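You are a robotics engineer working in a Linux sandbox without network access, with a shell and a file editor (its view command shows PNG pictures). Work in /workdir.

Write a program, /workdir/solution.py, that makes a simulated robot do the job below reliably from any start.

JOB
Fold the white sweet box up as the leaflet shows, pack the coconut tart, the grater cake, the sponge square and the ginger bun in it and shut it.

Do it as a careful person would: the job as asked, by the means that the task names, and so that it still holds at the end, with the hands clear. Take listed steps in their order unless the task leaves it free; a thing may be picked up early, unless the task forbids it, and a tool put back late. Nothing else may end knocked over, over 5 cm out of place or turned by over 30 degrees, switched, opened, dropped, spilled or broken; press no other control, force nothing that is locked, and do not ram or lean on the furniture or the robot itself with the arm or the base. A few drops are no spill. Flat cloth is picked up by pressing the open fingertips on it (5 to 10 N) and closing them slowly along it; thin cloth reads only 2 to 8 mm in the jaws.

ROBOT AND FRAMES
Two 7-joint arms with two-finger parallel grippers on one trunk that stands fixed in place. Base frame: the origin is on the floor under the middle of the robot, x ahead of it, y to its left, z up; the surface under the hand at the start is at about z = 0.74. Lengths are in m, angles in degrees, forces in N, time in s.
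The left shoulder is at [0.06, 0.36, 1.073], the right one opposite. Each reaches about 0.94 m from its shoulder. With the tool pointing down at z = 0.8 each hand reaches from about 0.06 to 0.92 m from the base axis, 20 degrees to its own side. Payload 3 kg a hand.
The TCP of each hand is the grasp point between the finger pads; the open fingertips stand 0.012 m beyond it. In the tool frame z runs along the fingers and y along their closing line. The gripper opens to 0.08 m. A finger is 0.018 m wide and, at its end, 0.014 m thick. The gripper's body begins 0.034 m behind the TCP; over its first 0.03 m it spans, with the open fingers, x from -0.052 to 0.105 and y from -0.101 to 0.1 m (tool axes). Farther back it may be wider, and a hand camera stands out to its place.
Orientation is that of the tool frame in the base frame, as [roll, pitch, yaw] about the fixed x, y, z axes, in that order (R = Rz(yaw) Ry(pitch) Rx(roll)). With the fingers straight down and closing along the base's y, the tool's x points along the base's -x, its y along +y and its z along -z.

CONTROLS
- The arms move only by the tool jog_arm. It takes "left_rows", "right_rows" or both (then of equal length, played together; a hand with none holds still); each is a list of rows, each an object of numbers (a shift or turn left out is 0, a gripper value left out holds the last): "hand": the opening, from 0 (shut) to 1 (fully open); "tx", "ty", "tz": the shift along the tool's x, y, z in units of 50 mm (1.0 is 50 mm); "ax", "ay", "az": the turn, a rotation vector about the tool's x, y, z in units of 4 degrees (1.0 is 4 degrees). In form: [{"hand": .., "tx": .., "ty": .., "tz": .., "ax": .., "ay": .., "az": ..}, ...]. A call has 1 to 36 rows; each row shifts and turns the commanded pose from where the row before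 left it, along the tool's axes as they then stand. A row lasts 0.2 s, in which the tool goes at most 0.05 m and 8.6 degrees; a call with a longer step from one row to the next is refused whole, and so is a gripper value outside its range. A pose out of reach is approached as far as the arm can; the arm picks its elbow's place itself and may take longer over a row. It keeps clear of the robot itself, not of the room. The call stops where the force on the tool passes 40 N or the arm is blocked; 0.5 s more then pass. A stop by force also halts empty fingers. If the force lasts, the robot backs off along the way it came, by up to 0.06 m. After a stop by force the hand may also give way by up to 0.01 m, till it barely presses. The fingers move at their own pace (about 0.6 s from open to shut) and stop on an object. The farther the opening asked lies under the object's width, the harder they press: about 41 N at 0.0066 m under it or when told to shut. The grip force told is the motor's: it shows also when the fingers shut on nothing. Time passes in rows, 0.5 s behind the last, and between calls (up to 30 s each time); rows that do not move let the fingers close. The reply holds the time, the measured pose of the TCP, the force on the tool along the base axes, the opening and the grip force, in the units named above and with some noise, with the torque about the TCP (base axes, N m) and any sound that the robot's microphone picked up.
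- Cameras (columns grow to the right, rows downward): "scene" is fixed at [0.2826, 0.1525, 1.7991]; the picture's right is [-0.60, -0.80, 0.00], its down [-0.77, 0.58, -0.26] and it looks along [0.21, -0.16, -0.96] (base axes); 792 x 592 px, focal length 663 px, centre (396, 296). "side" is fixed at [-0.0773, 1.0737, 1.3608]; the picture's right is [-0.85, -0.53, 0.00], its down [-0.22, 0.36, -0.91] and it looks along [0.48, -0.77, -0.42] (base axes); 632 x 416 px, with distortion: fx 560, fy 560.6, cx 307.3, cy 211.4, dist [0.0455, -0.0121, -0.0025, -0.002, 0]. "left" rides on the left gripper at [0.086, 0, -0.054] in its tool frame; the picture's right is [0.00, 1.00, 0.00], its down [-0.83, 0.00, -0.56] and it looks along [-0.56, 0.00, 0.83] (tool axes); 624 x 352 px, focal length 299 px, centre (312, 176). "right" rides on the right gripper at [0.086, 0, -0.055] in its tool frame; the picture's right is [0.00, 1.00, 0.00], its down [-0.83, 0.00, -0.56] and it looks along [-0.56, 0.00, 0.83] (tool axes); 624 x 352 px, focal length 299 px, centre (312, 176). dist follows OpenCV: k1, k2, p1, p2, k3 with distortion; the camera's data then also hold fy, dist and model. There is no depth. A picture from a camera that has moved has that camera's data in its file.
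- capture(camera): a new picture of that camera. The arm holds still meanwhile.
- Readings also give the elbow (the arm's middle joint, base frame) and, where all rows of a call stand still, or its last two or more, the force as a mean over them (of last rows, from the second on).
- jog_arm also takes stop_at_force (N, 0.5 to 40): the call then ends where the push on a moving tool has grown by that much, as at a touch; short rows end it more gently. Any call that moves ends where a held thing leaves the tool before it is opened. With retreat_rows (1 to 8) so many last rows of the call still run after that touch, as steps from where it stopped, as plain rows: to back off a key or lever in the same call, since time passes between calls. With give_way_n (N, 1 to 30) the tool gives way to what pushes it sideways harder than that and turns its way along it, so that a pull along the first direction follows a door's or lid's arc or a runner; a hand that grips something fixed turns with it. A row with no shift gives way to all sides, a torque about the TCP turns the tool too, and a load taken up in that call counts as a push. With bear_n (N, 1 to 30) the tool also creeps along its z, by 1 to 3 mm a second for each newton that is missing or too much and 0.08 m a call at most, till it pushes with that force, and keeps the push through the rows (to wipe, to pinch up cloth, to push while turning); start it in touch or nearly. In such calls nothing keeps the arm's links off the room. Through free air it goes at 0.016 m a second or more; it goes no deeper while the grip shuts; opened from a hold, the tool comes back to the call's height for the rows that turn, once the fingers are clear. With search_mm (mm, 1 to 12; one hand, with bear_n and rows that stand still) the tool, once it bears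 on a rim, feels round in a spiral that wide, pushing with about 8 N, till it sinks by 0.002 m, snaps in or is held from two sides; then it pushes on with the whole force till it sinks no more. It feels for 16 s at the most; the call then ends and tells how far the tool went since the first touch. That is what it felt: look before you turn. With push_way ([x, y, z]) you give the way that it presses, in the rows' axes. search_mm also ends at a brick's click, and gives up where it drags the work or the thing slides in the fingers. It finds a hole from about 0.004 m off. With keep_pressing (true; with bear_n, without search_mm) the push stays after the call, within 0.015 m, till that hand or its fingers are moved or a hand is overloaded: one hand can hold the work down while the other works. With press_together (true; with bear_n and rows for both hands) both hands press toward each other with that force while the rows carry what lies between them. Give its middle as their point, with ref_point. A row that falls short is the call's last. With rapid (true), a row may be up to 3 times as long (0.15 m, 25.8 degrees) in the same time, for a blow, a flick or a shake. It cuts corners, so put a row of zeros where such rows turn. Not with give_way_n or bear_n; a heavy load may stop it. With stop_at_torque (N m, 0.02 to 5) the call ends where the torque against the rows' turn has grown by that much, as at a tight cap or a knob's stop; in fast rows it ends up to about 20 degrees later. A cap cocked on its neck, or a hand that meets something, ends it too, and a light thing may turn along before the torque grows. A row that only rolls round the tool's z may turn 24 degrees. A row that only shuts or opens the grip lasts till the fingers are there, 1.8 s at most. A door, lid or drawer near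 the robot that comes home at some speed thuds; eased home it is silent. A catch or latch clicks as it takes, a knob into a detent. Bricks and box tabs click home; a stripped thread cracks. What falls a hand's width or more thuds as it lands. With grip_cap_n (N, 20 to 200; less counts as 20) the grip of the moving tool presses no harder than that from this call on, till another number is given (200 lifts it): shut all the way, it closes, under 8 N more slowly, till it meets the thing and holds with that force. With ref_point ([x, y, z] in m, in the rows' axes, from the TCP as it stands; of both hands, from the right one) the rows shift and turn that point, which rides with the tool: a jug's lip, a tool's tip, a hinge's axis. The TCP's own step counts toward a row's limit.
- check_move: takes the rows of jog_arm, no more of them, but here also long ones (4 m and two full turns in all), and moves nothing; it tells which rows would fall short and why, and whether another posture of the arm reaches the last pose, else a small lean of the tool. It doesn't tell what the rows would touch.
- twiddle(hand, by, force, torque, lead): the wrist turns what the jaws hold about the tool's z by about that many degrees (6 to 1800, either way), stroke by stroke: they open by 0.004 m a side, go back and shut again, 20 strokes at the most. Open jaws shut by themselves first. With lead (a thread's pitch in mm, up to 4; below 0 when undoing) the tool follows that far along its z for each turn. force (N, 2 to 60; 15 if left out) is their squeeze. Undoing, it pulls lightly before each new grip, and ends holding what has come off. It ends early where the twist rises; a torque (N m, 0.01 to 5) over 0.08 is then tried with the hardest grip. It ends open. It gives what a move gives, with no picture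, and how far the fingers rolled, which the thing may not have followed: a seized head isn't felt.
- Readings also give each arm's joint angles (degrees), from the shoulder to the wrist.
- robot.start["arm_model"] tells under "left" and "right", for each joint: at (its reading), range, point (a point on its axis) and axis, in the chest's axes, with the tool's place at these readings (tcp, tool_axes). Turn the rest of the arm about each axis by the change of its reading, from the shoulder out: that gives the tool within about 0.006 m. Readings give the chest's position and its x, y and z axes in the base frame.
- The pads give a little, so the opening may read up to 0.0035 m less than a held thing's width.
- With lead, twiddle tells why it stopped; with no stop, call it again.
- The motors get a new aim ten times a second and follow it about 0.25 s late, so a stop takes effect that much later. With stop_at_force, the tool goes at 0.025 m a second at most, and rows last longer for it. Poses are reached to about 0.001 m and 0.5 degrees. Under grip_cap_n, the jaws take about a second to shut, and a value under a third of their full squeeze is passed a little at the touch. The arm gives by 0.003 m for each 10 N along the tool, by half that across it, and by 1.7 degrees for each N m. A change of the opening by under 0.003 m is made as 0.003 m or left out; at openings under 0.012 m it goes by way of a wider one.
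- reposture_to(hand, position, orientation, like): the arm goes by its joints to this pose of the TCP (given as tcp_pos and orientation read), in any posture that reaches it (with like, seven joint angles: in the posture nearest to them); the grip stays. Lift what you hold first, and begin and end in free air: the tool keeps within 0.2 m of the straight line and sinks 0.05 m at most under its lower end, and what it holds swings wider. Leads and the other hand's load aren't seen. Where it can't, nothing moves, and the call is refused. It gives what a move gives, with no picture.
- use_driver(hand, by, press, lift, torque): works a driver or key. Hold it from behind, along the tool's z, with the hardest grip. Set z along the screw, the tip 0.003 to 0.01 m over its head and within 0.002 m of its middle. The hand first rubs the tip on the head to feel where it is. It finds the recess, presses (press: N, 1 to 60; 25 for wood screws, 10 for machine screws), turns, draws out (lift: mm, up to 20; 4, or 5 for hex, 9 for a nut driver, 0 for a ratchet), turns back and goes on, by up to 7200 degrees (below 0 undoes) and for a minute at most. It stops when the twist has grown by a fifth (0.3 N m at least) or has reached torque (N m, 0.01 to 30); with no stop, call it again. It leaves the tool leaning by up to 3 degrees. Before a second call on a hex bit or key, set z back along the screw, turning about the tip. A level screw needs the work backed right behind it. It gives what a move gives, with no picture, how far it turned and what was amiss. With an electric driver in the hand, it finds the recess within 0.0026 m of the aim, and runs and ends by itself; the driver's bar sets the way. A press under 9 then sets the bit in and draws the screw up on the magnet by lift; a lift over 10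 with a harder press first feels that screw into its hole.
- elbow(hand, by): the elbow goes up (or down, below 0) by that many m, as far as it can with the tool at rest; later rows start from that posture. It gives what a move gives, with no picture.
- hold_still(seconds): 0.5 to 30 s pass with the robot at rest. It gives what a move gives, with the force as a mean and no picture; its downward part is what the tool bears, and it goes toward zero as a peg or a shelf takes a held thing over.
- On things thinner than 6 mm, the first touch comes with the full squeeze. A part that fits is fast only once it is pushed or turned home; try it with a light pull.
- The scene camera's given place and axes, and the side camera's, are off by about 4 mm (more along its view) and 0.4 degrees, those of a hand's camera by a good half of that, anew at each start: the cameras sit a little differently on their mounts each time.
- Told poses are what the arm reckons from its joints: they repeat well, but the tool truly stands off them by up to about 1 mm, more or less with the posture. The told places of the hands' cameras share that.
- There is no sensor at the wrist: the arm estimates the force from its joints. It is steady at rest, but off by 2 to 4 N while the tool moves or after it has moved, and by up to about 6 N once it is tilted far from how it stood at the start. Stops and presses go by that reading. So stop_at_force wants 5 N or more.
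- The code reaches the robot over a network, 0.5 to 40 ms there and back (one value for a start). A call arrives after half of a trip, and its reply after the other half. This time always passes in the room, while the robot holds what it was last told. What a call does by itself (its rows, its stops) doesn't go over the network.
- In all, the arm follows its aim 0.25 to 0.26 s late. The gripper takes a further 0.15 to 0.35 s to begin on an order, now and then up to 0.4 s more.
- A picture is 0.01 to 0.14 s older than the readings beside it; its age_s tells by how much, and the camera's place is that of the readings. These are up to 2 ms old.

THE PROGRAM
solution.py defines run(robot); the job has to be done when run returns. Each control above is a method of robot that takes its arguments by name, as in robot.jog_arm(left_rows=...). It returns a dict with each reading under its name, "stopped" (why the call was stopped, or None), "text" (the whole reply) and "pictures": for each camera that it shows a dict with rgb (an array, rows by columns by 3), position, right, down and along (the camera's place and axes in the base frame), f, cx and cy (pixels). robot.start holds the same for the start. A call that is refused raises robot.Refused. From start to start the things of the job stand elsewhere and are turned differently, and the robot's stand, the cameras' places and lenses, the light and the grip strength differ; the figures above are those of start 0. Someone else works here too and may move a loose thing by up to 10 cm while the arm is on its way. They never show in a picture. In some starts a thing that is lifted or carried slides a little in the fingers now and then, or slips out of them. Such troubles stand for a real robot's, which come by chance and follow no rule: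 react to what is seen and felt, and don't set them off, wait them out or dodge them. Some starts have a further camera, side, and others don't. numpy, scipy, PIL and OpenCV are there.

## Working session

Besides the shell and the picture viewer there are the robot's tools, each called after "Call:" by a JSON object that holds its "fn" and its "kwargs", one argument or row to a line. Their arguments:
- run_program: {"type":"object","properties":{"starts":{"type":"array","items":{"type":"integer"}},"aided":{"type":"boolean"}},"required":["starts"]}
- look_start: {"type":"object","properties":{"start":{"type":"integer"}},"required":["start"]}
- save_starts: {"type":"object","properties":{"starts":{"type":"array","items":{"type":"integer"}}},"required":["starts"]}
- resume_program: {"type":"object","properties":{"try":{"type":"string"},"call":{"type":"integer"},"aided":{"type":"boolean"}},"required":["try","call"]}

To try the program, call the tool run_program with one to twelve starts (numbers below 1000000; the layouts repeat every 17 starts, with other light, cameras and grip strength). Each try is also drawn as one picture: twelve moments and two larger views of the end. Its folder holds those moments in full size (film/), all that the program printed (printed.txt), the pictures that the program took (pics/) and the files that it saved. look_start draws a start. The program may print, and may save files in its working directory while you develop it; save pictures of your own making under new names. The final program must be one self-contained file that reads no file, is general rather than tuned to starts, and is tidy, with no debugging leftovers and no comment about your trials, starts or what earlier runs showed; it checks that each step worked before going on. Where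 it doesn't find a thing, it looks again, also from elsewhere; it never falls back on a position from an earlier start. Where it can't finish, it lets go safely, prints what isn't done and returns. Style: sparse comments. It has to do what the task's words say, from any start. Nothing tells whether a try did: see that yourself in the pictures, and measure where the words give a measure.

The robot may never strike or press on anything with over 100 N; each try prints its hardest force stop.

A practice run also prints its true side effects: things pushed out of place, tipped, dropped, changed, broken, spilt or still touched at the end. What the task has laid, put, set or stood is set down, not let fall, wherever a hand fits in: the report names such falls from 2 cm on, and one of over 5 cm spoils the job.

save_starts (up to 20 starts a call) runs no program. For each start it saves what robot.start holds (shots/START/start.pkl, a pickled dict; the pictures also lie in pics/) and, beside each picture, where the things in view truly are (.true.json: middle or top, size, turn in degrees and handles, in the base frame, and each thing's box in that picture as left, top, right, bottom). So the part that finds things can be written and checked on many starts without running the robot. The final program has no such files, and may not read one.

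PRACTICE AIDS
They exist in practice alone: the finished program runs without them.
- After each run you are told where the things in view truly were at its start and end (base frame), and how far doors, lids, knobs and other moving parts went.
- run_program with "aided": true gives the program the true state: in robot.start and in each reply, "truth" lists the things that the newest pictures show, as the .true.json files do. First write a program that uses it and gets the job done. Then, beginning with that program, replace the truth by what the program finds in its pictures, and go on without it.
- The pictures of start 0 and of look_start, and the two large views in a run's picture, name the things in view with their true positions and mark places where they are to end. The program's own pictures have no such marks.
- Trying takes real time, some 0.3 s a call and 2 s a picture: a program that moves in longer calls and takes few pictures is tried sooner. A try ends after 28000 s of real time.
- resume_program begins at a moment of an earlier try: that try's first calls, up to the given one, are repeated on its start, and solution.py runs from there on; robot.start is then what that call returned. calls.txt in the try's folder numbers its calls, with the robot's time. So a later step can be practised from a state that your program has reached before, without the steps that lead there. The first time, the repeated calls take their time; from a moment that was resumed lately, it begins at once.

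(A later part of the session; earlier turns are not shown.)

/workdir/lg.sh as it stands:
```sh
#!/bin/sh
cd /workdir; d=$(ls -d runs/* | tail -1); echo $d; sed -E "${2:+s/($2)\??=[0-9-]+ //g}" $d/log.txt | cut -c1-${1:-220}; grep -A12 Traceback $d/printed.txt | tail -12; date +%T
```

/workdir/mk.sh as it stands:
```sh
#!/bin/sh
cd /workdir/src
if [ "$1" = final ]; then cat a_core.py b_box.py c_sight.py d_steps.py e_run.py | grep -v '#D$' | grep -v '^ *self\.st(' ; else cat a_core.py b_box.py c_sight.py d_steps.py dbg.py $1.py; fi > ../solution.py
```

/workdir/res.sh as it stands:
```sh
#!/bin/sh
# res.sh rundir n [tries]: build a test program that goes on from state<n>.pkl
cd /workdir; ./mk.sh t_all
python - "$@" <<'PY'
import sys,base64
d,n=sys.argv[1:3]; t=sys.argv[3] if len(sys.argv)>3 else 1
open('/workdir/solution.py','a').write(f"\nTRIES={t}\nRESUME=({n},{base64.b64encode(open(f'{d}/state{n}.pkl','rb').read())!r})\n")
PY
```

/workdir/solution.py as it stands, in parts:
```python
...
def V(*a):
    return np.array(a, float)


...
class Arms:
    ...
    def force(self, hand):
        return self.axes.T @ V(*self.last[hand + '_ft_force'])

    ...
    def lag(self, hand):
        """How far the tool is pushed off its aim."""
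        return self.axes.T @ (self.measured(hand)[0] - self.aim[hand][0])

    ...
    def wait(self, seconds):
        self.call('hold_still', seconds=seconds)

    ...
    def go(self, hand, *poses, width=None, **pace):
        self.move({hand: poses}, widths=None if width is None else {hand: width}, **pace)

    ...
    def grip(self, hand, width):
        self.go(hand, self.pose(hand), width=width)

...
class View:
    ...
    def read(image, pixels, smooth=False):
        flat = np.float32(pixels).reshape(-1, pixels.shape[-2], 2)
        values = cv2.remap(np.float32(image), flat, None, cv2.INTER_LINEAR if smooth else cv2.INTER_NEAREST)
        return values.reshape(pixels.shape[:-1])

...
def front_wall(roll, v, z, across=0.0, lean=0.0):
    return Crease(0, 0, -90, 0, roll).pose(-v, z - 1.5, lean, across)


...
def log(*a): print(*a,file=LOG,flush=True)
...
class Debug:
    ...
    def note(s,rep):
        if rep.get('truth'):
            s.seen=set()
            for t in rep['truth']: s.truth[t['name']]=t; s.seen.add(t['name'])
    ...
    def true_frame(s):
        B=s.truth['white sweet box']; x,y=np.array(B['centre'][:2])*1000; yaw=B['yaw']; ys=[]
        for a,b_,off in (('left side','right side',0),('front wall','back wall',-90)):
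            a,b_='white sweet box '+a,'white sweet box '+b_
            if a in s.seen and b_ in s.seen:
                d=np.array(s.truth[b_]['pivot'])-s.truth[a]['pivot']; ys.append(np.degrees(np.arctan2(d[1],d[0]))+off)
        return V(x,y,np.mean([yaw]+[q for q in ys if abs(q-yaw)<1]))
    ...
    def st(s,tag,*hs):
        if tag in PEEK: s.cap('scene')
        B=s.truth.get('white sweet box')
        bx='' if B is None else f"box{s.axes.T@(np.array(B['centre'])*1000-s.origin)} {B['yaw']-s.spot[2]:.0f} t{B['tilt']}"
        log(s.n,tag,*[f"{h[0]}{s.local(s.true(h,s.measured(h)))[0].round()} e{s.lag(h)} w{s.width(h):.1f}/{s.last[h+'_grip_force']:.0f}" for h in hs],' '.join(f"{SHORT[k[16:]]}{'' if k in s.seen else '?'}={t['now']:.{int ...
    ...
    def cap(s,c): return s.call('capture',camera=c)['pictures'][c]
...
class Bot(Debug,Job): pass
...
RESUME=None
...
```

```bash
cd /workdir; for s in 68 60 63; do echo == $s; grep -B4 -A3 "TROUBLE\|FAILED" runs/152_start$s/log.txt | cut -c1-210; grep -B1 " look .* sh0\.7" runs/152_start$s/log.txt | cut -c1-150; tail -1 runs/152_start$s/log.txt; done
```

```text
== 68
144 shut r[-120.    1.   23.] e[-0.4  1.   2.7] w15.4/20 LF=1.2 FW=0.7 LS=22 RS=67 RB=0.8 LW=1.4 box[0.1 1.5 1. ] 0 t0
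146 flip r[-97.   1.  50.] e[ 0.4  0.5 -0.2] w7.3/20 LF=1.2 FW=0.7 LS=41 RS=67 BW=1.1 RB=0.8 LW=1.4 box[16.4  0.9  8. ] 0 t4
148 bent r[-64.   0.  51.] e[-0.3  0.3 -0.1] w5.7/20 LF=1.2 FW=0.5 LS=90 RS=67 RB=0.8 LW?=1.4 box[15.4  0.7  1. ] 0 t0
154 look rs d2 sh0.98 [560. 200.  -8.] err[-0.3 -1.5 -0. ] LS=50(51)~1.1 0.8s
154 TROUBLE the near side rests at 50 degrees
154 halt l[-126.  453.  335.] e[ 0.1  0.1 -0.1] w22.3/0 r[-114.    2.  119.] e[-0.8  0.4 -0.8] w22.3/0 LF=1.1 FW=0.5 LS=51 RS=67 RB=0.8 LW=1.4 box[0.1 1.5 2. ] 0 t0
159 plan l (-40, 0) room 104
161 plan r (50, 0) room 221
END t=984 pics 146
== 60
235 plan r (-90, 86) room 58
239 look rl d1 sh0.71 [561. 200.   4.] err[-0.2 -0.6 -0.2]  0.3s
END t=899 pics 144
== 63
402 light r[  1. -83.  26.] e[0.8 0.8 1.6] w9.8/4 LS?=88 FW=90 RS=88 WT=58 LF=90 LB=87 RF=90 IW=120 RB=87 RW?=0.7 LID=0.6 LW?=1.1 box[-0.2 -0.2  5. ] 0 t1
406 palm r[  1. -83.  21.] e[1.  0.7 7.9] w9.8/4 LS?=88 FW=90 RS=88 WT=60 LF=90 LB=87 RF=90 IW=119 RB=87 RW?=0.7 LW?=1.1 box[-0.2 -0.2  1. ] 0 t0
410 light r[ -0. -83.  26.] e[-0.   0.4  1.5] w9.0/12 LS?=88 FW=90 BW=-0.8 RS=88 WT=59 LF=90 LB=87 RF=90 IW=120 RB=87 RW?=0.7 LW?=1.1 box[-1.2  0.1  6. ] 0 t0
414 palm r[  1. -82.  21.] e[1.3 1.1 8.2] w9.0/12 LS?=88 FW=90 RS=88 WT=60 LF=90 LB=87 RF=90 IW=119 RB=87 RW?=0.7 LW?=1.1 box[0.1 0.7 2. ] 0 t0
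417 TROUBLE the tabs do not click
417 halt l[ -0. 136.  81.] e[-0.1  0.2 -0.7] w70.3/0 r[  0. -55.  30.] e[0.4 0.5 1.7] w75.6/0 LS=88 FW=59 BW=0.7 RS=88 WT=36 LF=86 LB=87 RF=86 IW=75 RB=87 RW?=0.7 LW?=1.1 box[-0.3 12.4  4. ] 0 t1
426 plan l (-40, 0) room 50
428 plan r (50, 0) room 221
--
520 light r[  0. -85.  26.] e[ 0.1 -1.1  1.5] w9.8/4 LS?=88 FW=90 BW=0.4 RS=88 WT=58 LF=90 LB=87 RF=90 IW=120 RB=87 RW?=0.7 LID=0.6 LW?=1.0 box[-1.5 -2.   4. ] 0 t1
524 palm r[  1. -84.  21.] e[ 0.9 -0.8  8.1] w9.8/4 LS?=88 FW=90 RS=88 WT=60 LF=90 LB=87 RF=90 IW=119 RB=87 RW?=0.7 LW?=1.0 box[-1.2 -1.   1. ] 0 t0
528 light r[ -0. -84.  25.] e[-0.2 -0.8  1.4] w9.0/14 LS?=88 FW=90 BW=-0.8 RS=88 WT=59 LF=90 LB=87 RF=90 IW=120 RB=87 RW?=0.7 LW?=1.0 box[-1.2 -1.   5. ] 0 t0
532 palm r[  1. -84.  22.] e[ 0.7 -0.6  8.5] w9.0/13 LS?=88 FW=90 RS=88 WT=60 LF=90 LB=87 RF=90 IW=120 RB=87 RW?=0.7 LW?=1.0 box[-1.2 -1.   2. ] 0 t0
535 TROUBLE the tabs do not click
535 halt l[ -0. 135.  81.] e[-0.2 -0.6  0.1] w70.3/0 r[  0. -55.  30.] e[ 0.3 -0.4  1.8] w75.6/0 LS=88 FW=60 BW=0.8 RS=88 WT=36 LF=86 LB=87 RF=87 IW=75 RB=87 RW?=0.7 LW?=1.0 box[-0.4 11.3  4. ] 0 t1
544 plan l (-40, 0) room 42
546 plan r (50, 0) room 216
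--
653 light r[  0. -83.  24.] e[0.2 0.7 0.2] w9.8/4 LS?=88 FW=90 BW=0.4 RS=88 WT=58 LF=90 LB=87 RF=90 IW=120 RB=86 RW?=0.6 LID=0.4 LW?=0.9 box[-0.5 -0.1  3. ] 0 t1
657 palm r[  1. -83.  21.] e[0.7 0.8 8. ] w9.8/3 LS?=88 FW=90 RS=88 WT=60 LF=90 LB=87 RF=90 IW=118 RB=86 RW?=0.6 LW?=0.9 box[-0.5 -0.1  2. ] 0 t0
661 light r[ -0. -84.  25.] e[-0.1 -0.4  1. ] w9.0/13 LS?=88 FW=90 BW=-0.7 RS=88 WT=59 LF=90 LB=87 RF=90 IW=120 RB=86 RW?=0.6 LW?=0.9 box[-0.5 -1.1  5. ] 0 t0
665 palm r[  1. -83.  21.] e[0.7 0.5 8.4] w9.0/14 LS?=88 FW=90 RS=88 WT=60 LF=90 LB=87 RF=90 IW=119 RB=86 RW?=0.6 LW?=0.9 box[-0.5 -0.1  2. ] 0 t0
668 TROUBLE the tabs do not click
668 halt l[ -0. 136.  81.] e[0.1 0.2 0.1] w70.3/0 r[ -0. -55.  29.] e[-0.2 -0.1  0.8] w75.6/0 LS=88 FW=59 BW=0.7 RS=88 WT=36 LF=86 LB=87 RF=86 IW=75 RB=86 RW?=0.6 LW?=0.9 box[-0.6 13.   3. ] 0 t1
676 plan l (-40, 0) room 87
678 plan r (50, 0) room 221
--
770 light r[  0. -83.  26.] e[0.5 0.7 1.6] w9.8/4 LS=88 FW=90 BW=0.5 RS?=86 WT=58 LF=90 LB=86 RF=90 IW=120 RB=86 RW?=0.5 LID=0.6 LW?=0.8 box[ 0.3 -0.7  4. ] 0 t1
774 palm r[  1. -83.  21.] e[0.7 0.8 8.1] w9.8/4 LS?=88 FW=90 RS=88 WT=60 LF=90 LB=86 RF=90 IW=119 RB=86 RW?=0.5 LW?=0.8 box[0.4 0.3 1. ] 0 t0
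778 light r[  0. -83.  26.] e[0.2 0.4 1.7] w9.0/13 LS?=88 FW=90 BW=-0.7 RS=88 WT=59 LF=90 LB=86 RF=90 IW=120 RB=86 RW?=0.5 LW?=0.8 box[-0.6  0.4  5. ] 0 t0
782 palm r[  1. -82.  22.] e[0.8 1.1 8.6] w9.0/13 LS?=88 FW=90 RS=88 WT=60 LF=90 LB=86 RF=90 IW=119 RB=86 RW?=0.5 LW?=0.8 box[0.5 1.3 2. ] 0 t0
785 TROUBLE the tabs do not click
785 halt l[  0. 136.  81.] e[ 0.  -0.4 -0. ] w70.3/0 r[ -0. -55.  30.] e[-0.3  0.1  1.9] w75.6/1 LS=87 FW=56 BW=0.5 RS=88 WT=35 LF=86 LB=86 RF=86 IW=75 RB=86 RW?=0.5 LW?=0.8 box[ 0.4 17.4  3. ] -1 t1
END t=1036 pics 101
236 plan r (-90, 86) room 68
240 look rl d1 sh0.78 [515. 181.  19.] err[ 0.5 -0.3 -0.1] LB=93(88) 0.3s
END t=1036 pics 101
```

```bash
cd /workdir; sed -n '/== raise_front/,/^440/p' runs/152_start63/log.txt | sed -E 's/(LW|RW|LB|RB|LID|BW)\??=[0-9.-]+ //g' | cut -c1-170 | head -64
```

```text
267 == raise_front t=367
267 plan r 0 room 48
270 look rl d1 sh0.85 [515. 179.  18.] err[ 0.6 -0.7  0.2]  0.3s
273 table r[   0. -156.   15.] e[ 0.1 -0.7  2.9] w73.9/0 LS?=86 RS?=86 LF=60 RF=60 box[0.6 0.6 2. ] -0 t0
279 prelude r[  -0. -155.   17.] e[-0.3 -0.   0.3] w73.9/0 LS?=86 FW=0.7 RS?=86 LF=60 RF=60 box[-0.4  0.9  2. ] -0 t0
294 stroke r[   0. -130.   63.] e[ 0.4 -2.8  1.7] w74.5/2 LS?=86 FW=7 RS?=86 WT=34 LF=60 RF=60 IW=14 box[0.6 0.6 1. ] -0 t0
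298 look rl d0 sh0.88 [515. 179.  18.] err[-0.3 -0.5  0. ] WT=16(15)~2.3 0.6s
302 shut r[   1. -178.   28.] e[ 0.7 -0.8  6.8] w12.3/44 LS?=86 RS?=86 WT=17 LF=60 RF=60 IW=10 box[0.8 1.4 2. ] -0 t0
304 flip r[   0. -153.   57.] e[ 0.5 -1.9  1.3] w2.0/44 LS?=86 FW=4 RS?=86 WT=37 LF=60 RF=60 IW=32 box[0.8 1.4 1. ] -0 t0
306 front up r[  0. -78. 102.] e[ 0.2 -0.2  1. ] w2.0/44 LS?=86 FW=76 RS?=86 WT=21 LF=84 RF=84 IW=14 box[0.8 1.4 2. ] -0 t0
312 look rl d1 sh0.92 [514. 180.  18.] err[-1.1 -1.3 -0.2] FW=38(39)~2.1 WT=27(18)~4.9 IW=7(14) LB=84(88) 0.8s
312 plan r 0 room 53
315 look rl d1 sh0.93 [514. 180.  18.] err[-0.8 -0.7 -0.1] WT=26(18) IW=6(14) LB=84(88) 0.3s
318 roll r[   0. -145.   95.] e[0.5 0.2 0.4] w51.8/0 LS?=86 FW=59 RS?=86 WT=26 LF=77 RF=77 IW=20 box[1.  0.4 1. ] 0 t0
319 roll r[   0. -116.   88.] e[0.1 0.1 1.8] w51.8/0 LS?=86 FW=72 RS?=86 WT=39 LF=82 RF=82 IW=29 box[1.  0.4 1. ] 0 t0
320 roll r[  0. -95.  77.] e[0.2 3.  4.8] w52.1/0 LS?=86 FW=87 RS?=86 WT=42 LF=105 RF=105 IW=36 box[1.  0.4 1. ] 0 t0
321 roll r[  0. -86.  69.] e[0.2 3.5 9.3] w52.1/1 LS=79 FW=94 RS?=86 WT=42 LF=118 RF=118 IW=40 box[1.  0.4 1. ] 0 t0
322 eased r[  0. -95.  74.] e[0.3 2.1 1.8] w52.1/0 LS?=79 FW=84 RS?=86 WT=47 LF=97 RF=96 IW=40 box[1.  0.4 1. ] 0 t0
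323 roll r[  0. -88.  66.] e[0.1 1.8 6.1] w51.8/0 LS=83 FW=91 RS?=86 WT=51 LF=101 RF=100 IW=43 box[1.  0.4 1. ] 0 t0
324 roll r[  1. -88.  63.] e[ 1.2  1.8 12.9] w51.5/0 LS=84 FW=91 RS?=86 WT=39 LF=99 RF=98 IW=67 box[1.  0.4 1. ] 0 t0
325 eased r[ -1. -96.  64.] e[-0.5  1.7  1.9] w52.1/0 LS=85 FW=78 RS?=86 WT=49 LF=88 RF=88 IW=64 box[1.  0.4 1. ] 0 t0
326 roll r[  0. -87.  52.] e[0.3 2.2 2.3] w52.1/0 LS=86 FW=88 RS?=86 WT=59 LF=89 RF=89 IW=70 box[1.  0.4 1. ] 0 t0
327 roll r[  0. -93.  46.] e[0.2 3.4 3. ] w52.4/2 LS=86 FW=88 RS?=86 WT=61 LF=89 RF=89 IW=86 box[1.  0.4 1. ] 0 t0
329 hooked r[ -0. -73.  29.] e[-0.3  0.8  0.3] w36.7/1 LS=87 FW=88 RS?=86 WT=55 LF=89 RF=89 IW=91 box[ 0.7 -0.5  1. ] 0 t0
334 pinched r[ -0. -83.  28.] e[-0.2  0.3  0.4] w8.7/44 LS=88 FW=91 RS?=87 WT=58 LF=90 RF=90 IW=121 box[1.  0.4 5. ] 0 t0
338 light r[  0. -83.  25.] e[0.4 0.2 0.7] w9.5/5 LS=88 FW=90 RS?=87 WT=58 LF=90 RF=90 IW=120 box[ 0.7 -0.5  1. ] 0 t0
342 palm r[  1. -83.  21.] e[1.4 0.2 8. ] w9.5/5 LS=88 FW=90 RS?=87 WT=60 LF=90 RF=90 IW=119 box[ 0.7 -0.5  2. ] 0 t0
346 light r[  0. -83.  24.] e[ 0.3 -0.   0.3] w9.2/6 LS?=88 FW=90 RS=88 WT=60 LF=90 RF=90 IW=120 box[-0.2 -0.2  4. ] 0 t1
350 palm r[  1. -83.  21.] e[1.1 0.4 8. ] w9.2/6 LS?=88 FW=90 RS=88 WT=61 LF=90 RF=90 IW=119 box[-0.2 -0.2  2. ] 0 t0
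354 light r[  0. -83.  24.] e[0.4 0.4 0.4] w9.0/10 LS?=88 FW=90 RS=88 WT=60 LF=90 RF=90 IW=120 box[-0.2 -0.2  4. ] 0 t0
358 palm r[  1. -83.  21.] e[0.7 0.6 8.1] w9.0/10 LS?=88 FW=90 RS=88 WT=61 LF=90 RF=90 IW=119 box[0.1 0.7 2. ] 0 t0
362 light r[  0. -83.  25.] e[0.1 0.6 0.9] w9.0/22 LS?=88 FW=90 RS=88 WT=59 LF=90 RF=90 IW=120 box[-0.2 -0.2  5. ] 0 t0
366 palm r[  1. -83.  22.] e[0.9 0.6 8.5] w9.0/23 LS?=88 FW=90 RS=88 WT=60 LF=90 RF=90 IW=120 box[0.1 0.7 2. ] 0 t0
370 light r[  0. -83.  25.] e[0.2 0.5 0.7] w9.0/19 LS?=88 FW=90 RS=88 WT=59 LF=90 RF=90 IW=120 box[0.1 0.7 5. ] 0 t0
374 palm r[  1. -83.  22.] e[0.8 1.  8.5] w9.0/19 LS?=88 FW=90 RS=88 WT=60 LF=90 RF=90 IW=120 box[0.1 0.7 2. ] 0 t0
378 light r[  0. -84.  26.] e[ 0.1 -0.1  1.5] w9.2/6 LS?=88 FW=90 RS=88 WT=60 LF=90 RF=90 IW=120 box[-0.2 -0.2  5. ] 0 t0
382 palm r[  1. -83.  21.] e[1.  0.6 8. ] w9.2/6 LS?=88 FW=90 RS=88 WT=61 LF=90 RF=90 IW=119 box[0.1 0.7 2. ] 0 t0
386 light r[  1. -83.  25.] e[0.8 0.1 1.1] w9.0/17 LS?=88 FW=90 RS=88 WT=59 LF=90 RF=90 IW=120 box[-0.2 -0.2  6. ] 0 t0
390 palm r[  1. -83.  21.] e[1.2 0.6 8.2] w9.0/18 LS?=88 FW=90 RS=88 WT=60 LF=90 RF=90 IW=120 box[0.1 0.7 2. ] 0 t0
394 light r[  0. -83.  26.] e[0.1 0.4 1.5] w9.0/9 LS?=88 FW=90 RS=88 WT=60 LF=90 RF=90 IW=120 box[-1.2  0.1  5. ] 0 t0
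398 palm r[  1. -83.  21.] e[0.8 0.8 8.1] w9.0/10 LS?=88 FW=90 RS=88 WT=60 LF=90 RF=90 IW=119 box[0.1 0.7 2. ] 0 t0
402 light r[  1. -83.  26.] e[0.8 0.8 1.6] w9.8/4 LS?=88 FW=90 RS=88 WT=58 LF=90 RF=90 IW=120 box[-0.2 -0.2  5. ] 0 t1
406 palm r[  1. -83.  21.] e[1.  0.7 7.9] w9.8/4 LS?=88 FW=90 RS=88 WT=60 LF=90 RF=90 IW=119 box[-0.2 -0.2  1. ] 0 t0
410 light r[ -0. -83.  26.] e[-0.   0.4  1.5] w9.0/12 LS?=88 FW=90 RS=88 WT=59 LF=90 RF=90 IW=120 box[-1.2  0.1  6. ] 0 t0
414 palm r[  1. -82.  21.] e[1.3 1.1 8.2] w9.0/12 LS?=88 FW=90 RS=88 WT=60 LF=90 RF=90 IW=119 box[0.1 0.7 2. ] 0 t0
417 TROUBLE the tabs do not click
417 halt l[ -0. 136.  81.] e[-0.1  0.2 -0.7] w70.3/0 r[  0. -55.  30.] e[0.4 0.5 1.7] w75.6/0 LS=88 FW=59 RS=88 WT=36 LF=86 RF=86 IW=75 box[-0.3 12.4  4. ] 0 t1
426 plan l (-40, 0) room 50
428 plan r (50, 0) room 221
430 repost right [ -6.5   2.5  13.8 117.9  -1.5  57.3 -25.9] [  9.4   2.4  -2.3 117.9  -0.5  57.2 -26.5]
432 look slr d24 sh0.99 [506. 202.  18.] err[ 0.1 -0.6  0. ] FW=50(50)~0.7 WT=36(34)~3.6 IW=69(71)~3.9 RF=56(85)~1.7 LS=81(87) LF=50(84)~1.4 1.4s
432 == fold_front t=569
432 make_room front 0.8s
432 plan l (0, 126, 90, 18, 180) room 41
435 look ls d1 sh0.98 [506. 202.  18.] err[ 0.3 -1.   0.1] IW=67(71) 0.4s
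438 hold l[  0. 129.  17.] e[ 0.2 -0.5  7. ] w70.0/0 LS=87 FW?=50 RS=87 WT?=34 LF?=84 RF=85 IW?=71 box[-0.   1.1  1. ] -0 t0
438 plan r 0 room 53
441 look rl d1 sh0.93 [506. 202.  18.] err[-0.2 -0.7 -0.1] IW=67(71) RF=56(85) LF=50(84) 0.3s
443 gather r[ -0. -56.  60.] e[-0.1 -0.7  0.8] w75.9/1 LS=85 FW=85 RS?=87 WT=34 LF=89 RF=89 IW=71 box[0.4 0.6 2. ] 0 t0
444 gather r[ -0. -63.  58.] e[-0.  -0.1  0.2] w61.9/1 LS=85 FW=84 RS?=87 WT=34 LF=89 RF=89 IW=71 box[0.4 0.6 2. ] 0 t0
445 gather r[ -0. -70.  55.] e[-0.  -0.9  0.7] w48.2/1 LS=85 FW=83 RS?=87 WT=36 LF=89 RF=89 IW=76 box[0.4 0.6 1. ] 0 t0
446 gather r[ -0. -73.  43.] e[-0.3  0.3  0.7] w36.4/1 LS=86 FW=87 RS?=87 WT=42 LF=89 RF=89 IW=94 box[0.4 0.6 1. ] 0 t0
447 hooked r[ -0. -74.  30.] e[-0.4 -0.1  1.4] w36.4/0 LS=86 FW=88 RS?=87 WT=46 LF=89 RF=89 IW=102 box[0.4 0.6 1. ] 0 t0
452 pinched r[  0. -84.  29.] e[ 0.2 -0.9  0.5] w8.7/43 LS=88 FW=91 RS?=86 WT=58 LF=90 RF=90 IW=121 box[ 0.7 -1.6  4. ] 0 t0
```

```bash
cd /workdir; for f in runs/1[2345]*/log.txt; do echo -n "$(echo $f | cut -d/ -f2) "; grep -E "^[0-9]+ (roll|eased|hooked|pinched|top) " $f | head -16 | sed -E 's/^[0-9]+ ([a-z])[a-z]+ .*e\[ *[^ ]+ +[^ ]+ +([^] ]+) *\].*WT\??=([0-9]+).*/\1\3(\2)/' | tail -n +4 | tr '\n' ' '; echo; done | grep "(" | cut -c1-170 | tail -50
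```

```text
124_start17 r78(3.8) r97(4.1) r97(4.) h97(2.8) p72(2.8) t81(7.5) 
124_start18 r66(4.4) r85(2.6) r97(5.) r97(4.1) h97(2.1) p82(1.9) t83(6.8) 
124_start19 r52(9.4) e59(2.2) r74(2.8) r95(3.1) r97(2.9) h97(1.) p72(1.5) t86(7.1) 
124_start20 r67(5.3) r97(3.2) r98(4.2) h97(1.5) p70(2.7) t82(7.1) 
124_start22 r52(4.6) r66(4.3) r96(2.4) r98(3.9) h97(1.1) p82(0.1) t86(6.2) 
124_start25 r69(3.1) r87(1.7) r98(3.4) r98(3.5) h97(1.4) p68(1.4) r54(-0.6) r52(3.7) r50(0.5) r50(-0.1) h48(0.1) 431 pinched r[  0. -84.  28.] e[ 0.1 -0.1 -0.3] w21.6/42 
124_start26 r70(3.1) r88(2.6) r98(3.7) r98(3.4) h97(1.4) p80(-0.7) t85(6.3) 
124_start27 r67(2.9) r84(3.) r98(4.4) r98(4.6) h97(1.3) p71(0.1) t82(6.3) 
124_start28 r71(4.2) r89(3.1) r97(4.6) r98(3.9) h97(1.9) p71(2.1) r70(0.6) r70(0.8) r70(0.3) h70(0.2) p69(0.3) r76(-0.6) r76(0.2) 
130_start29 r62(3.4) r81(2.6) r97(4.2) r98(4.1) h97(1.3) p70(2.) t82(6.7) 
130_start30 r69(3.7) r87(2.2) r98(4.6) r98(4.5) h97(0.6) p81(1.5) p72(1.2) t81(7.2) 
130_start31 r67(3.6) r84(3.6) r98(5.2) r98(5.) h97(2.3) p82(1.8) p74(2.3) p80(-0.1) t85(6.4) 
130_start32 r56(4.5) r69(4.2) r97(3.) r98(4.2) h97(0.7) p71(1.2) t81(6.2) 
130_start33 r72(3.9) r88(2.8) r92(5.8) r87(3.8) h95(0.5) p80(0.4) p71(0.9) p72(0.2) t81(6.7) 
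130_start34 r62(3.8) r81(2.9) r98(4.3) r98(4.8) h97(1.4) p74(1.) p80(0.2) t87(6.2) 
130_start36 r67(4.4) r84(3.7) r97(5.1) r98(5.3) h97(2.4) p86(1.4) p75(1.6) p71(0.6) t82(6.9) 
130_start37 r61(4.4) r77(4.1) r97(4.1) r98(4.8) h97(1.7) p70(1.4) t86(6.6) 
130_start38 r77(3.5) r97(4.2) r97(4.5) h97(2.1) p79(2.) p71(1.7) t82(6.5) 
130_start39 r68(4.3) r86(3.5) r97(4.8) r98(4.6) h97(1.8) p80(0.3) t84(6.6) 
130_start40 r64(4.4) r88(1.7) r97(4.6) r98(3.5) h97(1.) p81(1.2) p72(1.8) p72(0.7) t82(7.2) 
131_start41 r48(8.6) e53(1.6) r59(5.2) r52(12.7) e65(1.4) r82(1.5) r85(2.2) h92(0.2) p73(1.5) t80(6.9) 
131_start43 r60(3.9) r76(3.3) r97(3.8) r98(4.8) h97(1.2) p76(0.9) t82(6.2) 
131_start46 r67(2.9) r84(2.7) r98(4.9) r98(4.7) h97(1.6) p78(1.3) p71(0.5) t82(7.) 
142_start33 r88(2.8) r90(5.5) r88(3.2) r56(-0.) r67(0.8) r70(3.) r70(5.7) r54(7.7) e63(4.2) r72(2.5) h79(0.6) p71(0.3) 
143_start33 r68(4.) r88(2.6) r98(5.2) r57(-0.2) r73(0.2) r83(2.2) r90(2.6) r85(7.5) e88(1.) r80(9.9) e86(1.3) r78(11.2) e84(1.9) 
144_start33 r70(4.1) r87(3.2) r93(4.6) r95(3.9) h96(0.8) p87(0.9) p75(0.8) h52(-0.4) p78(0.7) t82(6.5) 
147_start57 r86(3.2) r98(5.3) r98(5.) h97(2.) p72(2.) t82(7.6) 
148_start56 r57(3.7) r64(6.2) r63(15.1) e81(2.5) r97(2.6) r98(3.6) h97(1.4) p78(0.6) t83(6.8) 
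149_start56 r56(4.4) r66(5.) r97(2.9) r98(3.9) h97(1.1) p67(1.6) t83(6.7) 
152_start60 r72(4.5) r96(4.) r97(3.6) h97(1.9) p78(2.3) t83(7.) 
152_start63 r42(9.3) e47(1.8) r51(6.1) r39(12.9) e49(1.9) r59(2.3) r61(3.) h55(0.3) p58(0.4) h46(1.4) p58(0.5) h46(0.2) p58(-1.2) 
152_start68 r63(4.6) r81(3.4) r98(4.7) r98(5.) h97(1.9) p84(0.8) p71(1.3) p71(0.9) t81(7.1) 
```

```bash
cd /workdir; ./res.sh runs/152_start63 432 1; python - <<'E'
s=open('/workdir/solution.py').read()
s+='''
def prep(b):
    pass
def run(robot):
    b=Bot(robot); b.note(robot.start)
    import base64
    n,blob=RESUME; st,aim,*_=pickle.loads(base64.b64decode(blob)); b.n=0
    for k,v in st.items(): setattr(b,k,v)
    b.spot=V(514.3,180,18.3); hand='right'; roll=0
    b.grip(hand,12); b.cap('scene'); b.spot=b.true_frame(); b.st('start',hand)
    def palm(w,lim):
        b.go(hand,front_wall(roll,-83.5,13),step=3); b.grip(hand,w); b.wait(.5); b.st('open %g'%w,hand)
        for z in (8,5,3,1,-1,-2,-3):
            if b.lag(hand)[2]<lim:
                b.go(hand,front_wall(roll,-83.5,z),step=3)
        b.wait(2); log('F',b.force(hand)); b.st('palm %g'%z,hand)
    for w,lim in ((14,7),(20,7),(28,7),(20,9.5),(14,9.5)):
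        palm(w,lim)
    b.grip(hand,11); b.st('11',hand); b.grip(hand,8); b.wait(1); b.st('8',hand)
    b.cap('right'); b.cap('left')
'''
open('/workdir/solution.py','w').write(s)
E
python -c "import solution"
```

```text
(no output)
```

Call:
{"fn": "resume_program", "kwargs": {
  "try": "152_start63",
  "call": 338,
  "aided": true
}}

```text
start 63: the program ran to its end; ended at 510 s after 49 calls; force stops 0; side effects: sweet box front is still touched; sweet box inner is still touched; sweet box roll is still touched; picture: runs/153_start63/film.png
truly, at the start (base frame, m): white sweet box middle [0.57, 0.195, 0.741], turned 19.0 degrees; coconut tart middle [0.632, -0.202, 0.762], turned 55.0 degrees; white sweet box inside top [0.569, 0.197, 0.743], turned 19.0 degrees; grater cake middle [0.565, -0.155, 0.762], turned 59.0 degrees; sponge square middle [0.498, -0.108, 0.762], turned 50.0 degrees; ginger bun middle [0.43, -0.061, 0.762], turned 55.0 degrees; white sweet box left side middle [0.47, 0.16, 0.741], turned to 0.0 degrees (shut 90.0, open 0.0); white sweet box front wall middle [0.607, 0.09, 0.741], turned to -0.0 degrees (shut 90.0, open 0.0); white sweet box back wall middle [0.533, 0.3, 0.741], turned to -0.0 degrees (shut 90.0, open 0.0); white sweet box right side middle [0.67, 0.23, 0.741], turned to 0.0 degrees (shut 90.0, open 0.0); white sweet box wall top middle [0.616, 0.064, 0.741], turned to -0.0 degrees (shut 90.0, open 0.0); white sweet box left front ear middle [0.507, 0.054, 0.741], turned to -0.0 degrees (shut 90.0, open 0.0); white sweet box left back ear middle [0.433, 0.265, 0.741], turned to 0.0 degrees (shut 90.0, open 0.0); white sweet box right front ear middle [0.707, 0.124, 0.741], turned to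 -0.0 degrees (shut 90.0, open 0.0); white sweet box inner wall middle [0.625, 0.038, 0.741], turned to 0.0 degrees (shut 90.0, open 0.0); white sweet box right back ear middle [0.633, 0.335, 0.741], turned to 0.0 degrees (shut 90.0, open 0.0)
truly, at the end (base frame, m): white sweet box middle [0.514, 0.179, 0.743], turned 20.0 degrees; coconut tart middle [0.632, -0.202, 0.762], turned 55.0 degrees; white sweet box inside top [0.513, 0.181, 0.745], turned 20.0 degrees; grater cake middle [0.565, -0.155, 0.762], turned 59.0 degrees; sponge square middle [0.498, -0.108, 0.762], turned 50.0 degrees; ginger bun middle [0.43, -0.061, 0.762], turned 55.0 degrees; white sweet box front wall middle [0.543, 0.097, 0.766], turned to 90.2 degrees (shut 90.0, open 0.0); white sweet box inner wall middle [0.541, 0.103, 0.769], turned to 113.5 degrees (shut 90.0, open 0.0); white sweet box wall top middle [0.542, 0.1, 0.792], turned to 66.3 degrees (shut 90.0, open 0.0); white sweet box right front ear middle [0.592, 0.118, 0.767], turned to 89.7 degrees (shut 90.0, open 0.0); white sweet box left front ear middle [0.492, 0.083, 0.767], turned to 89.7 degrees (shut 90.0, open 0.0); white sweet box back wall middle [0.477, 0.284, 0.745], turned to -1.3 degrees (shut 90.0, open 0.0); white sweet box right back ear middle [0.537, 0.277, 0.77], turned to 87.3 degrees (shut 90.0, open 0.0); white sweet box left back ear middle [0.434, 0.24, 0.77], turned to 87.5 degrees (shut 90.0, open 0.0); white sweet box lid middle [0.441, 0.384, 0.744], turned to -0.8 degrees (shut 90.0, open 0.0); white sweet box right side middle [0.592, 0.207, 0.768], turned to 88.2 degrees (shut 90.0, open 0.0)
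truly, parts that move: white sweet box left side turns from 90 (shut) to 0 (open) degrees: 0 at the start, -0.1 to 149.8 on the way, 88 at the end; white sweet box front wall turns from 90 (shut) to 0 (open) degrees: -0 at the start, -0.2 to 94.3 on the way, 90.2 at the end; white sweet box back wall turns from 90 (shut) to 0 (open) degrees: -0 at the start, -1.7 to 4.1 on the way, -1.3 at the end; white sweet box right side turns from 90 (shut) to 0 (open) degrees: 0 at the start, -0.1 to 150 on the way, 88.2 at the end; white sweet box wall top turns from 90 (shut) to 0 (open) degrees: -0 at the start, -0.1 to 66.3 on the way, 66.3 at the end; white sweet box left front ear turns from 90 (shut) to 0 (open) degrees: -0 at the start, -33 to 117.5 on the way, 89.7 at the end; white sweet box left back ear turns from 90 (shut) to 0 (open) degrees: 0 at the start, -33.5 to 154.8 on the way, 87.5 at the end; white sweet box right front ear turns from 90 (shut) to 0 (open) degrees: -0 at the start, -33.8 to 117.7 on the way, 89.7 at the end
```

```bash
cd /workdir; ./lg.sh 200 'LW|RW|LB|RB|LID|BW'
```

```text
runs/153_start63
2 start r[ -0. -82.  25.] e[-0.1  0.1 -0.2] w12.3/2 FW=90 IW=119 WT=56 LF=90 RF=90 LS=88 box[0. 0. 1.] -0 t0
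5 open 14 r[  0. -83.  25.] e[ 0.2  0.7 -0.3] w12.6/2 FW=90 IW=119 WT=56 LF=90 RF=90 LS=88 box[ 0.6 -1.3  2. ] -0 t0
F [-4.5 -3.5 19. ]
10 palm -3 r[  0. -83.  21.] e[0.5 0.3 8.1] w12.9/4 FW=90 IW=115 WT=60 LF=90 RF=90 LS=88 box[ 0.6 -1.3  1. ] -0 t0
13 open 20 r[ -0. -83.  24.] e[-0.5  0.4 -0.9] w18.2/1 FW=90 IW=115 WT=52 LF=90 RF=90 LS=88 box[-0.3 -4.1  2. ] -0 t0
F [-4.8 -3.8 17.9]
18 palm -3 r[  0. -83.  22.] e[0.4 0.8 8.5] w18.8/3 FW=89 IW=110 WT=58 LF=90 RF=90 LS=88 box[ 0.7 -4.4  1. ] -0 t0
21 open 28 r[ -1. -83.  25.] e[-0.5  0.8 -0.1] w28.0/1 FW=88 IW=109 WT=46 LF=90 RF=90 LS=88 box[-0.6 -8.2  1. ] -0 t0
F [-3.9 -0.6 15.9]
25 palm -3 r[  0. -83.  22.] e[0.5 1.  7.1] w28.3/4 FW=88 IW=104 WT=52 LF=89 RF=89 BW=-0.6 LS?=88 RS=88 box[ 0.7 -7.6  2. ] -0 t0
27 jog_arm TEXT [] STOP stopped in row 1 (right hand): the held thing left the tool; the commanded pose is now the measured one
29 open 20 r[  0. -84.  25.] e[ 0.  -0.7 -0.2] w18.8/1 FW=90 IW=116 WT=50 LF=90 RF=90 BW=0.4 LID=0.4 LS=88 RS?=88 box[-0.6 -5.1  3. ] -0 t1
F [-6.4 -3.6 21. ]
35 palm -3 r[  1. -83.  22.] e[ 1.1  0.7 10.5] w19.3/4 FW=89 IW=109 WT=58 LF=90 RF=90 LS?=88 RS=88 box[ 0.7 -4.4  1. ] -0 t0
38 open 14 r[ -0. -83.  25.] e[-0.1  0.  -0.3] w14.3/2 FW=90 IW=117 WT=56 LF=90 RF=90 BW=0.4 LID=0.5 LS?=88 RS=88 box[-0.9 -2.9  3. ] -0 t1
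F [-7.1 -3.6 19.9]
44 palm -3 r[  1. -83.  21.] e[ 1.1  0.8 10. ] w14.6/5 FW=90 IW=111 WT=62 LF=90 RF=90 LS?=88 RS=88 box[ 0.3 -2.2  1. ] -0 t0
45 11 r[  2. -83.  21.] e[1.9 0.4 9.9] w12.0/6 FW=90 IW=112 WT=64 LF=90 RF=90 BW=-1.7 LID=-0.6 LS?=88 RS=88 box[-0.3 -1.   3. ] 1 t1
47 8 r[  2. -83.  21.] e[2.3 0.7 9.7] w9.5/11 FW=90 IW=114 WT=66 LF=90 RF=90 BW=-1.3 LID=-0.8 LS?=88 RS=88 box[-1.   0.3  3. ] 2 t1
20:07:15
```

```bash
cd /workdir; cat > xa.sh <<'S'
#!/bin/sh
# xa.sh rundir stateN 'body'
./res.sh $1 $2 1; cat >> solution.py <<E
def run(robot):
    b=Bot(robot); b.note(robot.start)
    import base64
    n,blob=RESUME; st,aim,*_=pickle.loads(base64.b64decode(blob)); b.n=0
    for k,v in st.items(): setattr(b,k,v)
    b.aim[b.holder]=aim[b.holder]
    hand='right'; b.cap('scene'); b.st('start',hand)
$3
E
python -c "import solution"
S
chmod +x xa.sh; ./xa.sh runs/152_start63 267 "    roll=0; b.spot=V(515,179,18.3)+0*b.spot if 0 else b.spot
    def ep(f,t,bias): return moved(riding('inner',{'front':f,'top':t+bias,'inner':-bias},astride(0,-177,-90,roll+90)),dz=1)
    for t,bias in ((68,0),(80,0),(80,20),(90,20),(100,20),(110,20),(110,40)):
        b.go(hand,ep(0,t,bias),step=8,turn=5); b.st('t%d b%d'%(t,bias),hand)
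    b.wait(3); b.st('w',hand)
    for f,t in ((0,70),(30,55),(60,50),(78,50),(46,50)):
        b.go(hand,ep(f,t,0),step=8,turn=5); b.st('f%d t%d'%(f,t),hand)
    b.let_go(hand,50); b.st('free',hand)"
```

```text
(no output)
```

Call:
{"fn": "resume_program", "kwargs": {
  "try": "152_start63",
  "call": 304,
  "aided": true
}}

```text
start 63: the program ran to its end; ended at 433 s after 17 calls; force stops 0; side effects: sweet box back is still touched; picture: runs/154_start63/film.png
truly, at the start (base frame, m): white sweet box middle [0.57, 0.195, 0.741], turned 19.0 degrees; coconut tart middle [0.632, -0.202, 0.762], turned 55.0 degrees; white sweet box inside top [0.569, 0.197, 0.743], turned 19.0 degrees; grater cake middle [0.565, -0.155, 0.762], turned 59.0 degrees; sponge square middle [0.498, -0.108, 0.762], turned 50.0 degrees; ginger bun middle [0.43, -0.061, 0.762], turned 55.0 degrees; white sweet box left side middle [0.47, 0.16, 0.741], turned to 0.0 degrees (shut 90.0, open 0.0); white sweet box front wall middle [0.607, 0.09, 0.741], turned to -0.0 degrees (shut 90.0, open 0.0); white sweet box back wall middle [0.533, 0.3, 0.741], turned to -0.0 degrees (shut 90.0, open 0.0); white sweet box right side middle [0.67, 0.23, 0.741], turned to 0.0 degrees (shut 90.0, open 0.0); white sweet box wall top middle [0.616, 0.064, 0.741], turned to -0.0 degrees (shut 90.0, open 0.0); white sweet box left front ear middle [0.507, 0.054, 0.741], turned to -0.0 degrees (shut 90.0, open 0.0); white sweet box left back ear middle [0.433, 0.265, 0.741], turned to 0.0 degrees (shut 90.0, open 0.0); white sweet box right front ear middle [0.707, 0.124, 0.741], turned to -0.0 degrees (shut 90.0, open 0.0); white sweet box inner wall middle [0.625,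 0.038, 0.741], turned to 0.0 degrees (shut 90.0, open 0.0); white sweet box right back ear middle [0.633, 0.335, 0.741], turned to 0.0 degrees (shut 90.0, open 0.0)
truly, at the end (base frame, m): white sweet box middle [0.514, 0.181, 0.742], turned 18.0 degrees; coconut tart middle [0.632, -0.202, 0.762], turned 55.0 degrees; white sweet box inside top [0.514, 0.182, 0.743], turned 18.0 degrees; grater cake middle [0.565, -0.155, 0.762], turned 59.0 degrees; sponge square middle [0.498, -0.108, 0.762], turned 50.0 degrees; ginger bun middle [0.43, -0.061, 0.762], turned 55.0 degrees; white sweet box back wall middle [0.48, 0.287, 0.741], turned to -0.1 degrees (shut 90.0, open 0.0); white sweet box right back ear middle [0.548, 0.28, 0.773], turned to 88.2 degrees (shut 90.0, open 0.0); white sweet box left back ear middle [0.428, 0.241, 0.773], turned to 88.3 degrees (shut 90.0, open 0.0); white sweet box inner wall middle [0.553, 0.06, 0.8], turned to 12.6 degrees (shut 90.0, open 0.0); white sweet box lid middle [0.447, 0.387, 0.742], turned to 0.6 degrees (shut 90.0, open 0.0); white sweet box wall top middle [0.554, 0.059, 0.773], turned to 46.7 degrees (shut 90.0, open 0.0); white sweet box front wall middle [0.547, 0.079, 0.755], turned to 34.2 degrees (shut 90.0, open 0.0); white sweet box left front ear middle [0.482, 0.069, 0.773], turned to 61.7 degrees (shut 90.0, open 0.0); white sweet box right front ear middle [0.606, 0.109, 0.773], turned to 61.8 degrees (shut 90.0, open 0.0); white sweet box right lid wing middle [0.537, 0.42, 0.742], turned to 0.7 degrees (shut 90.0, open 0.0)
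truly, parts that move: white sweet box left side turns from 90 (shut) to 0 (open) degrees: 0 at the start, -0.1 to 149.8 on the way, 71.7 at the end; white sweet box front wall turns from 90 (shut) to 0 (open) degrees: -0 at the start, -0.2 to 74.1 on the way, 34.2 at the end; white sweet box back wall turns from 90 (shut) to 0 (open) degrees: -0 at the start, -0.9 to 4.1 on the way, -0.1 at the end; white sweet box right side turns from 90 (shut) to 0 (open) degrees: 0 at the start, -0.1 to 150 on the way, 86.2 at the end; white sweet box wall top turns from 90 (shut) to 0 (open) degrees: -0 at the start, -0.1 to 90.7 on the way, 46.7 at the end; white sweet box left front ear turns from 90 (shut) to 0 (open) degrees: -0 at the start, -33 to 108.4 on the way, 61.7 at the end; white sweet box left back ear turns from 90 (shut) to 0 (open) degrees: 0 at the start, -33.5 to 154.8 on the way, 88.3 at the end; white sweet box right front ear turns from 90 (shut) to 0 (open) degrees: -0 at the start, -33.8 to 107.8 on the way, 61.8 at the end
```

```bash
cd /workdir; ./lg.sh 200 'LW|RW|LB|RB|LID|BW'
```

```text
runs/154_start63
1 start r[   1. -154.   57.] e[0. 0. 0.] w2.0/44 IW=32 WT=37 FW=4 LF=60 RF=60 LID=0.6 RW=0.8 box[1.2 1.  2. ] -0 t0
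2 t68 b0 r[   1. -157.   52.] e[ 1.  -1.5  0.2] w2.0/44 IW=31 WT=38 FW=0.8 LF=60 RF=60 LID=0.6 RW=0.8 box[1.2 1.  1. ] -0 t0
3 t80 b0 r[   0. -146.   55.] e[ 0.5 -1.4  0. ] w2.2/44 IW=31 WT=51 LF=60 RF=60 LID=0.6 RW=0.8 box[1.2 1.  1. ] -0 t0
4 t80 b20 r[   1. -145.   56.] e[ 0.6 -2.6  0.4] w2.2/44 IW=31 WT=52 LF=60 RF=60 LID=0.6 RW=0.8 box[0.3 1.3 1. ] -0 t0
5 t90 b20 r[   0. -135.   57.] e[ 0.5 -1.6  1. ] w2.2/44 IW=30 WT=64 LF=60 RF=60 LID=0.6 RW=0.8 box[0.3 1.3 2. ] -0 t0
6 t100 b20 r[   0. -125.   56.] e[ 0.4 -1.   1.3] w2.2/44 IW=28 WT=76 LF=60 RF=60 LID=0.6 RW=0.8 box[0.3 1.3 1. ] -0 t0
7 t110 b20 r[   1. -116.   54.] e[ 0.7 -1.   1.9] w2.2/44 IW=27 WT=86 LF=60 RF=60 LID=0.6 RW=0.8 box[0.3 1.3 1. ] -0 t0
8 t110 b40 r[   1. -115.   53.] e[ 0.7 -1.2  3. ] w2.2/44 IW=25 WT=89 LF=60 RF=60 LID=0.6 RW=0.8 box[0.3 1.3 1. ] -0 t0
9 w r[   1. -115.   53.] e[ 0.6 -0.7  2.9] w2.2/44 IW=24 WT=91 LF=60 RF=60 LID=0.6 RW=0.8 box[0.3 1.3 1. ] -0 t0
10 f0 t70 r[   1. -154.   54.] e[0.6 0.3 1.1] w2.2/44 IW=14 WT=58 LF=60 RF=60 LID=0.6 RW=0.8 box[0.3 1.3 1. ] -0 t0
11 f30 t55 r[   0. -135.   80.] e[ 0.2 -1.8 -0.5] w2.2/44 BW=3.6 IW=13 WT=64 FW=9 LF=60 RF=60 LID=0.6 RW=0.8 box[0.3 1.3 7. ] -0 t4
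12 f60 t50 r[  0. -94.  95.] e[ 0.4 -0.9 -0. ] w2.2/43 BW=0.6 IW=9 WT=51 FW=53 LF=74 RF=74 LID=0.6 RW=0.7 box[0.3 1.3 3. ] -0 t1
13 f78 t50 r[  0. -64.  93.] e[0.4 0.  0.1] w2.2/44 IW=10 WT=46 FW=74 LF=84 RF=84 LID=0.6 RW?=0.7 LS=72 box[0.3 1.3 2. ] -0 t0
14 f46 t50 r[  -0. -113.   91.] e[-0.1  1.8  0.4] w2.2/43 IW=8 WT=47 FW=44 LF=69 RF=69 LID=0.6 RW=0.7 LS?=72 box[0.3 1.3 1. ] -0 t0
17 free r[  -0. -111.  143.] e[-0.3  2.2 -0.4] w22.1/0 IW=13 WT=47 FW=34 LF=62 RF=62 LID=0.6 RW=0.7 LS?=72 box[0.3 1.3 2. ] -0 t0
20:13:04
```

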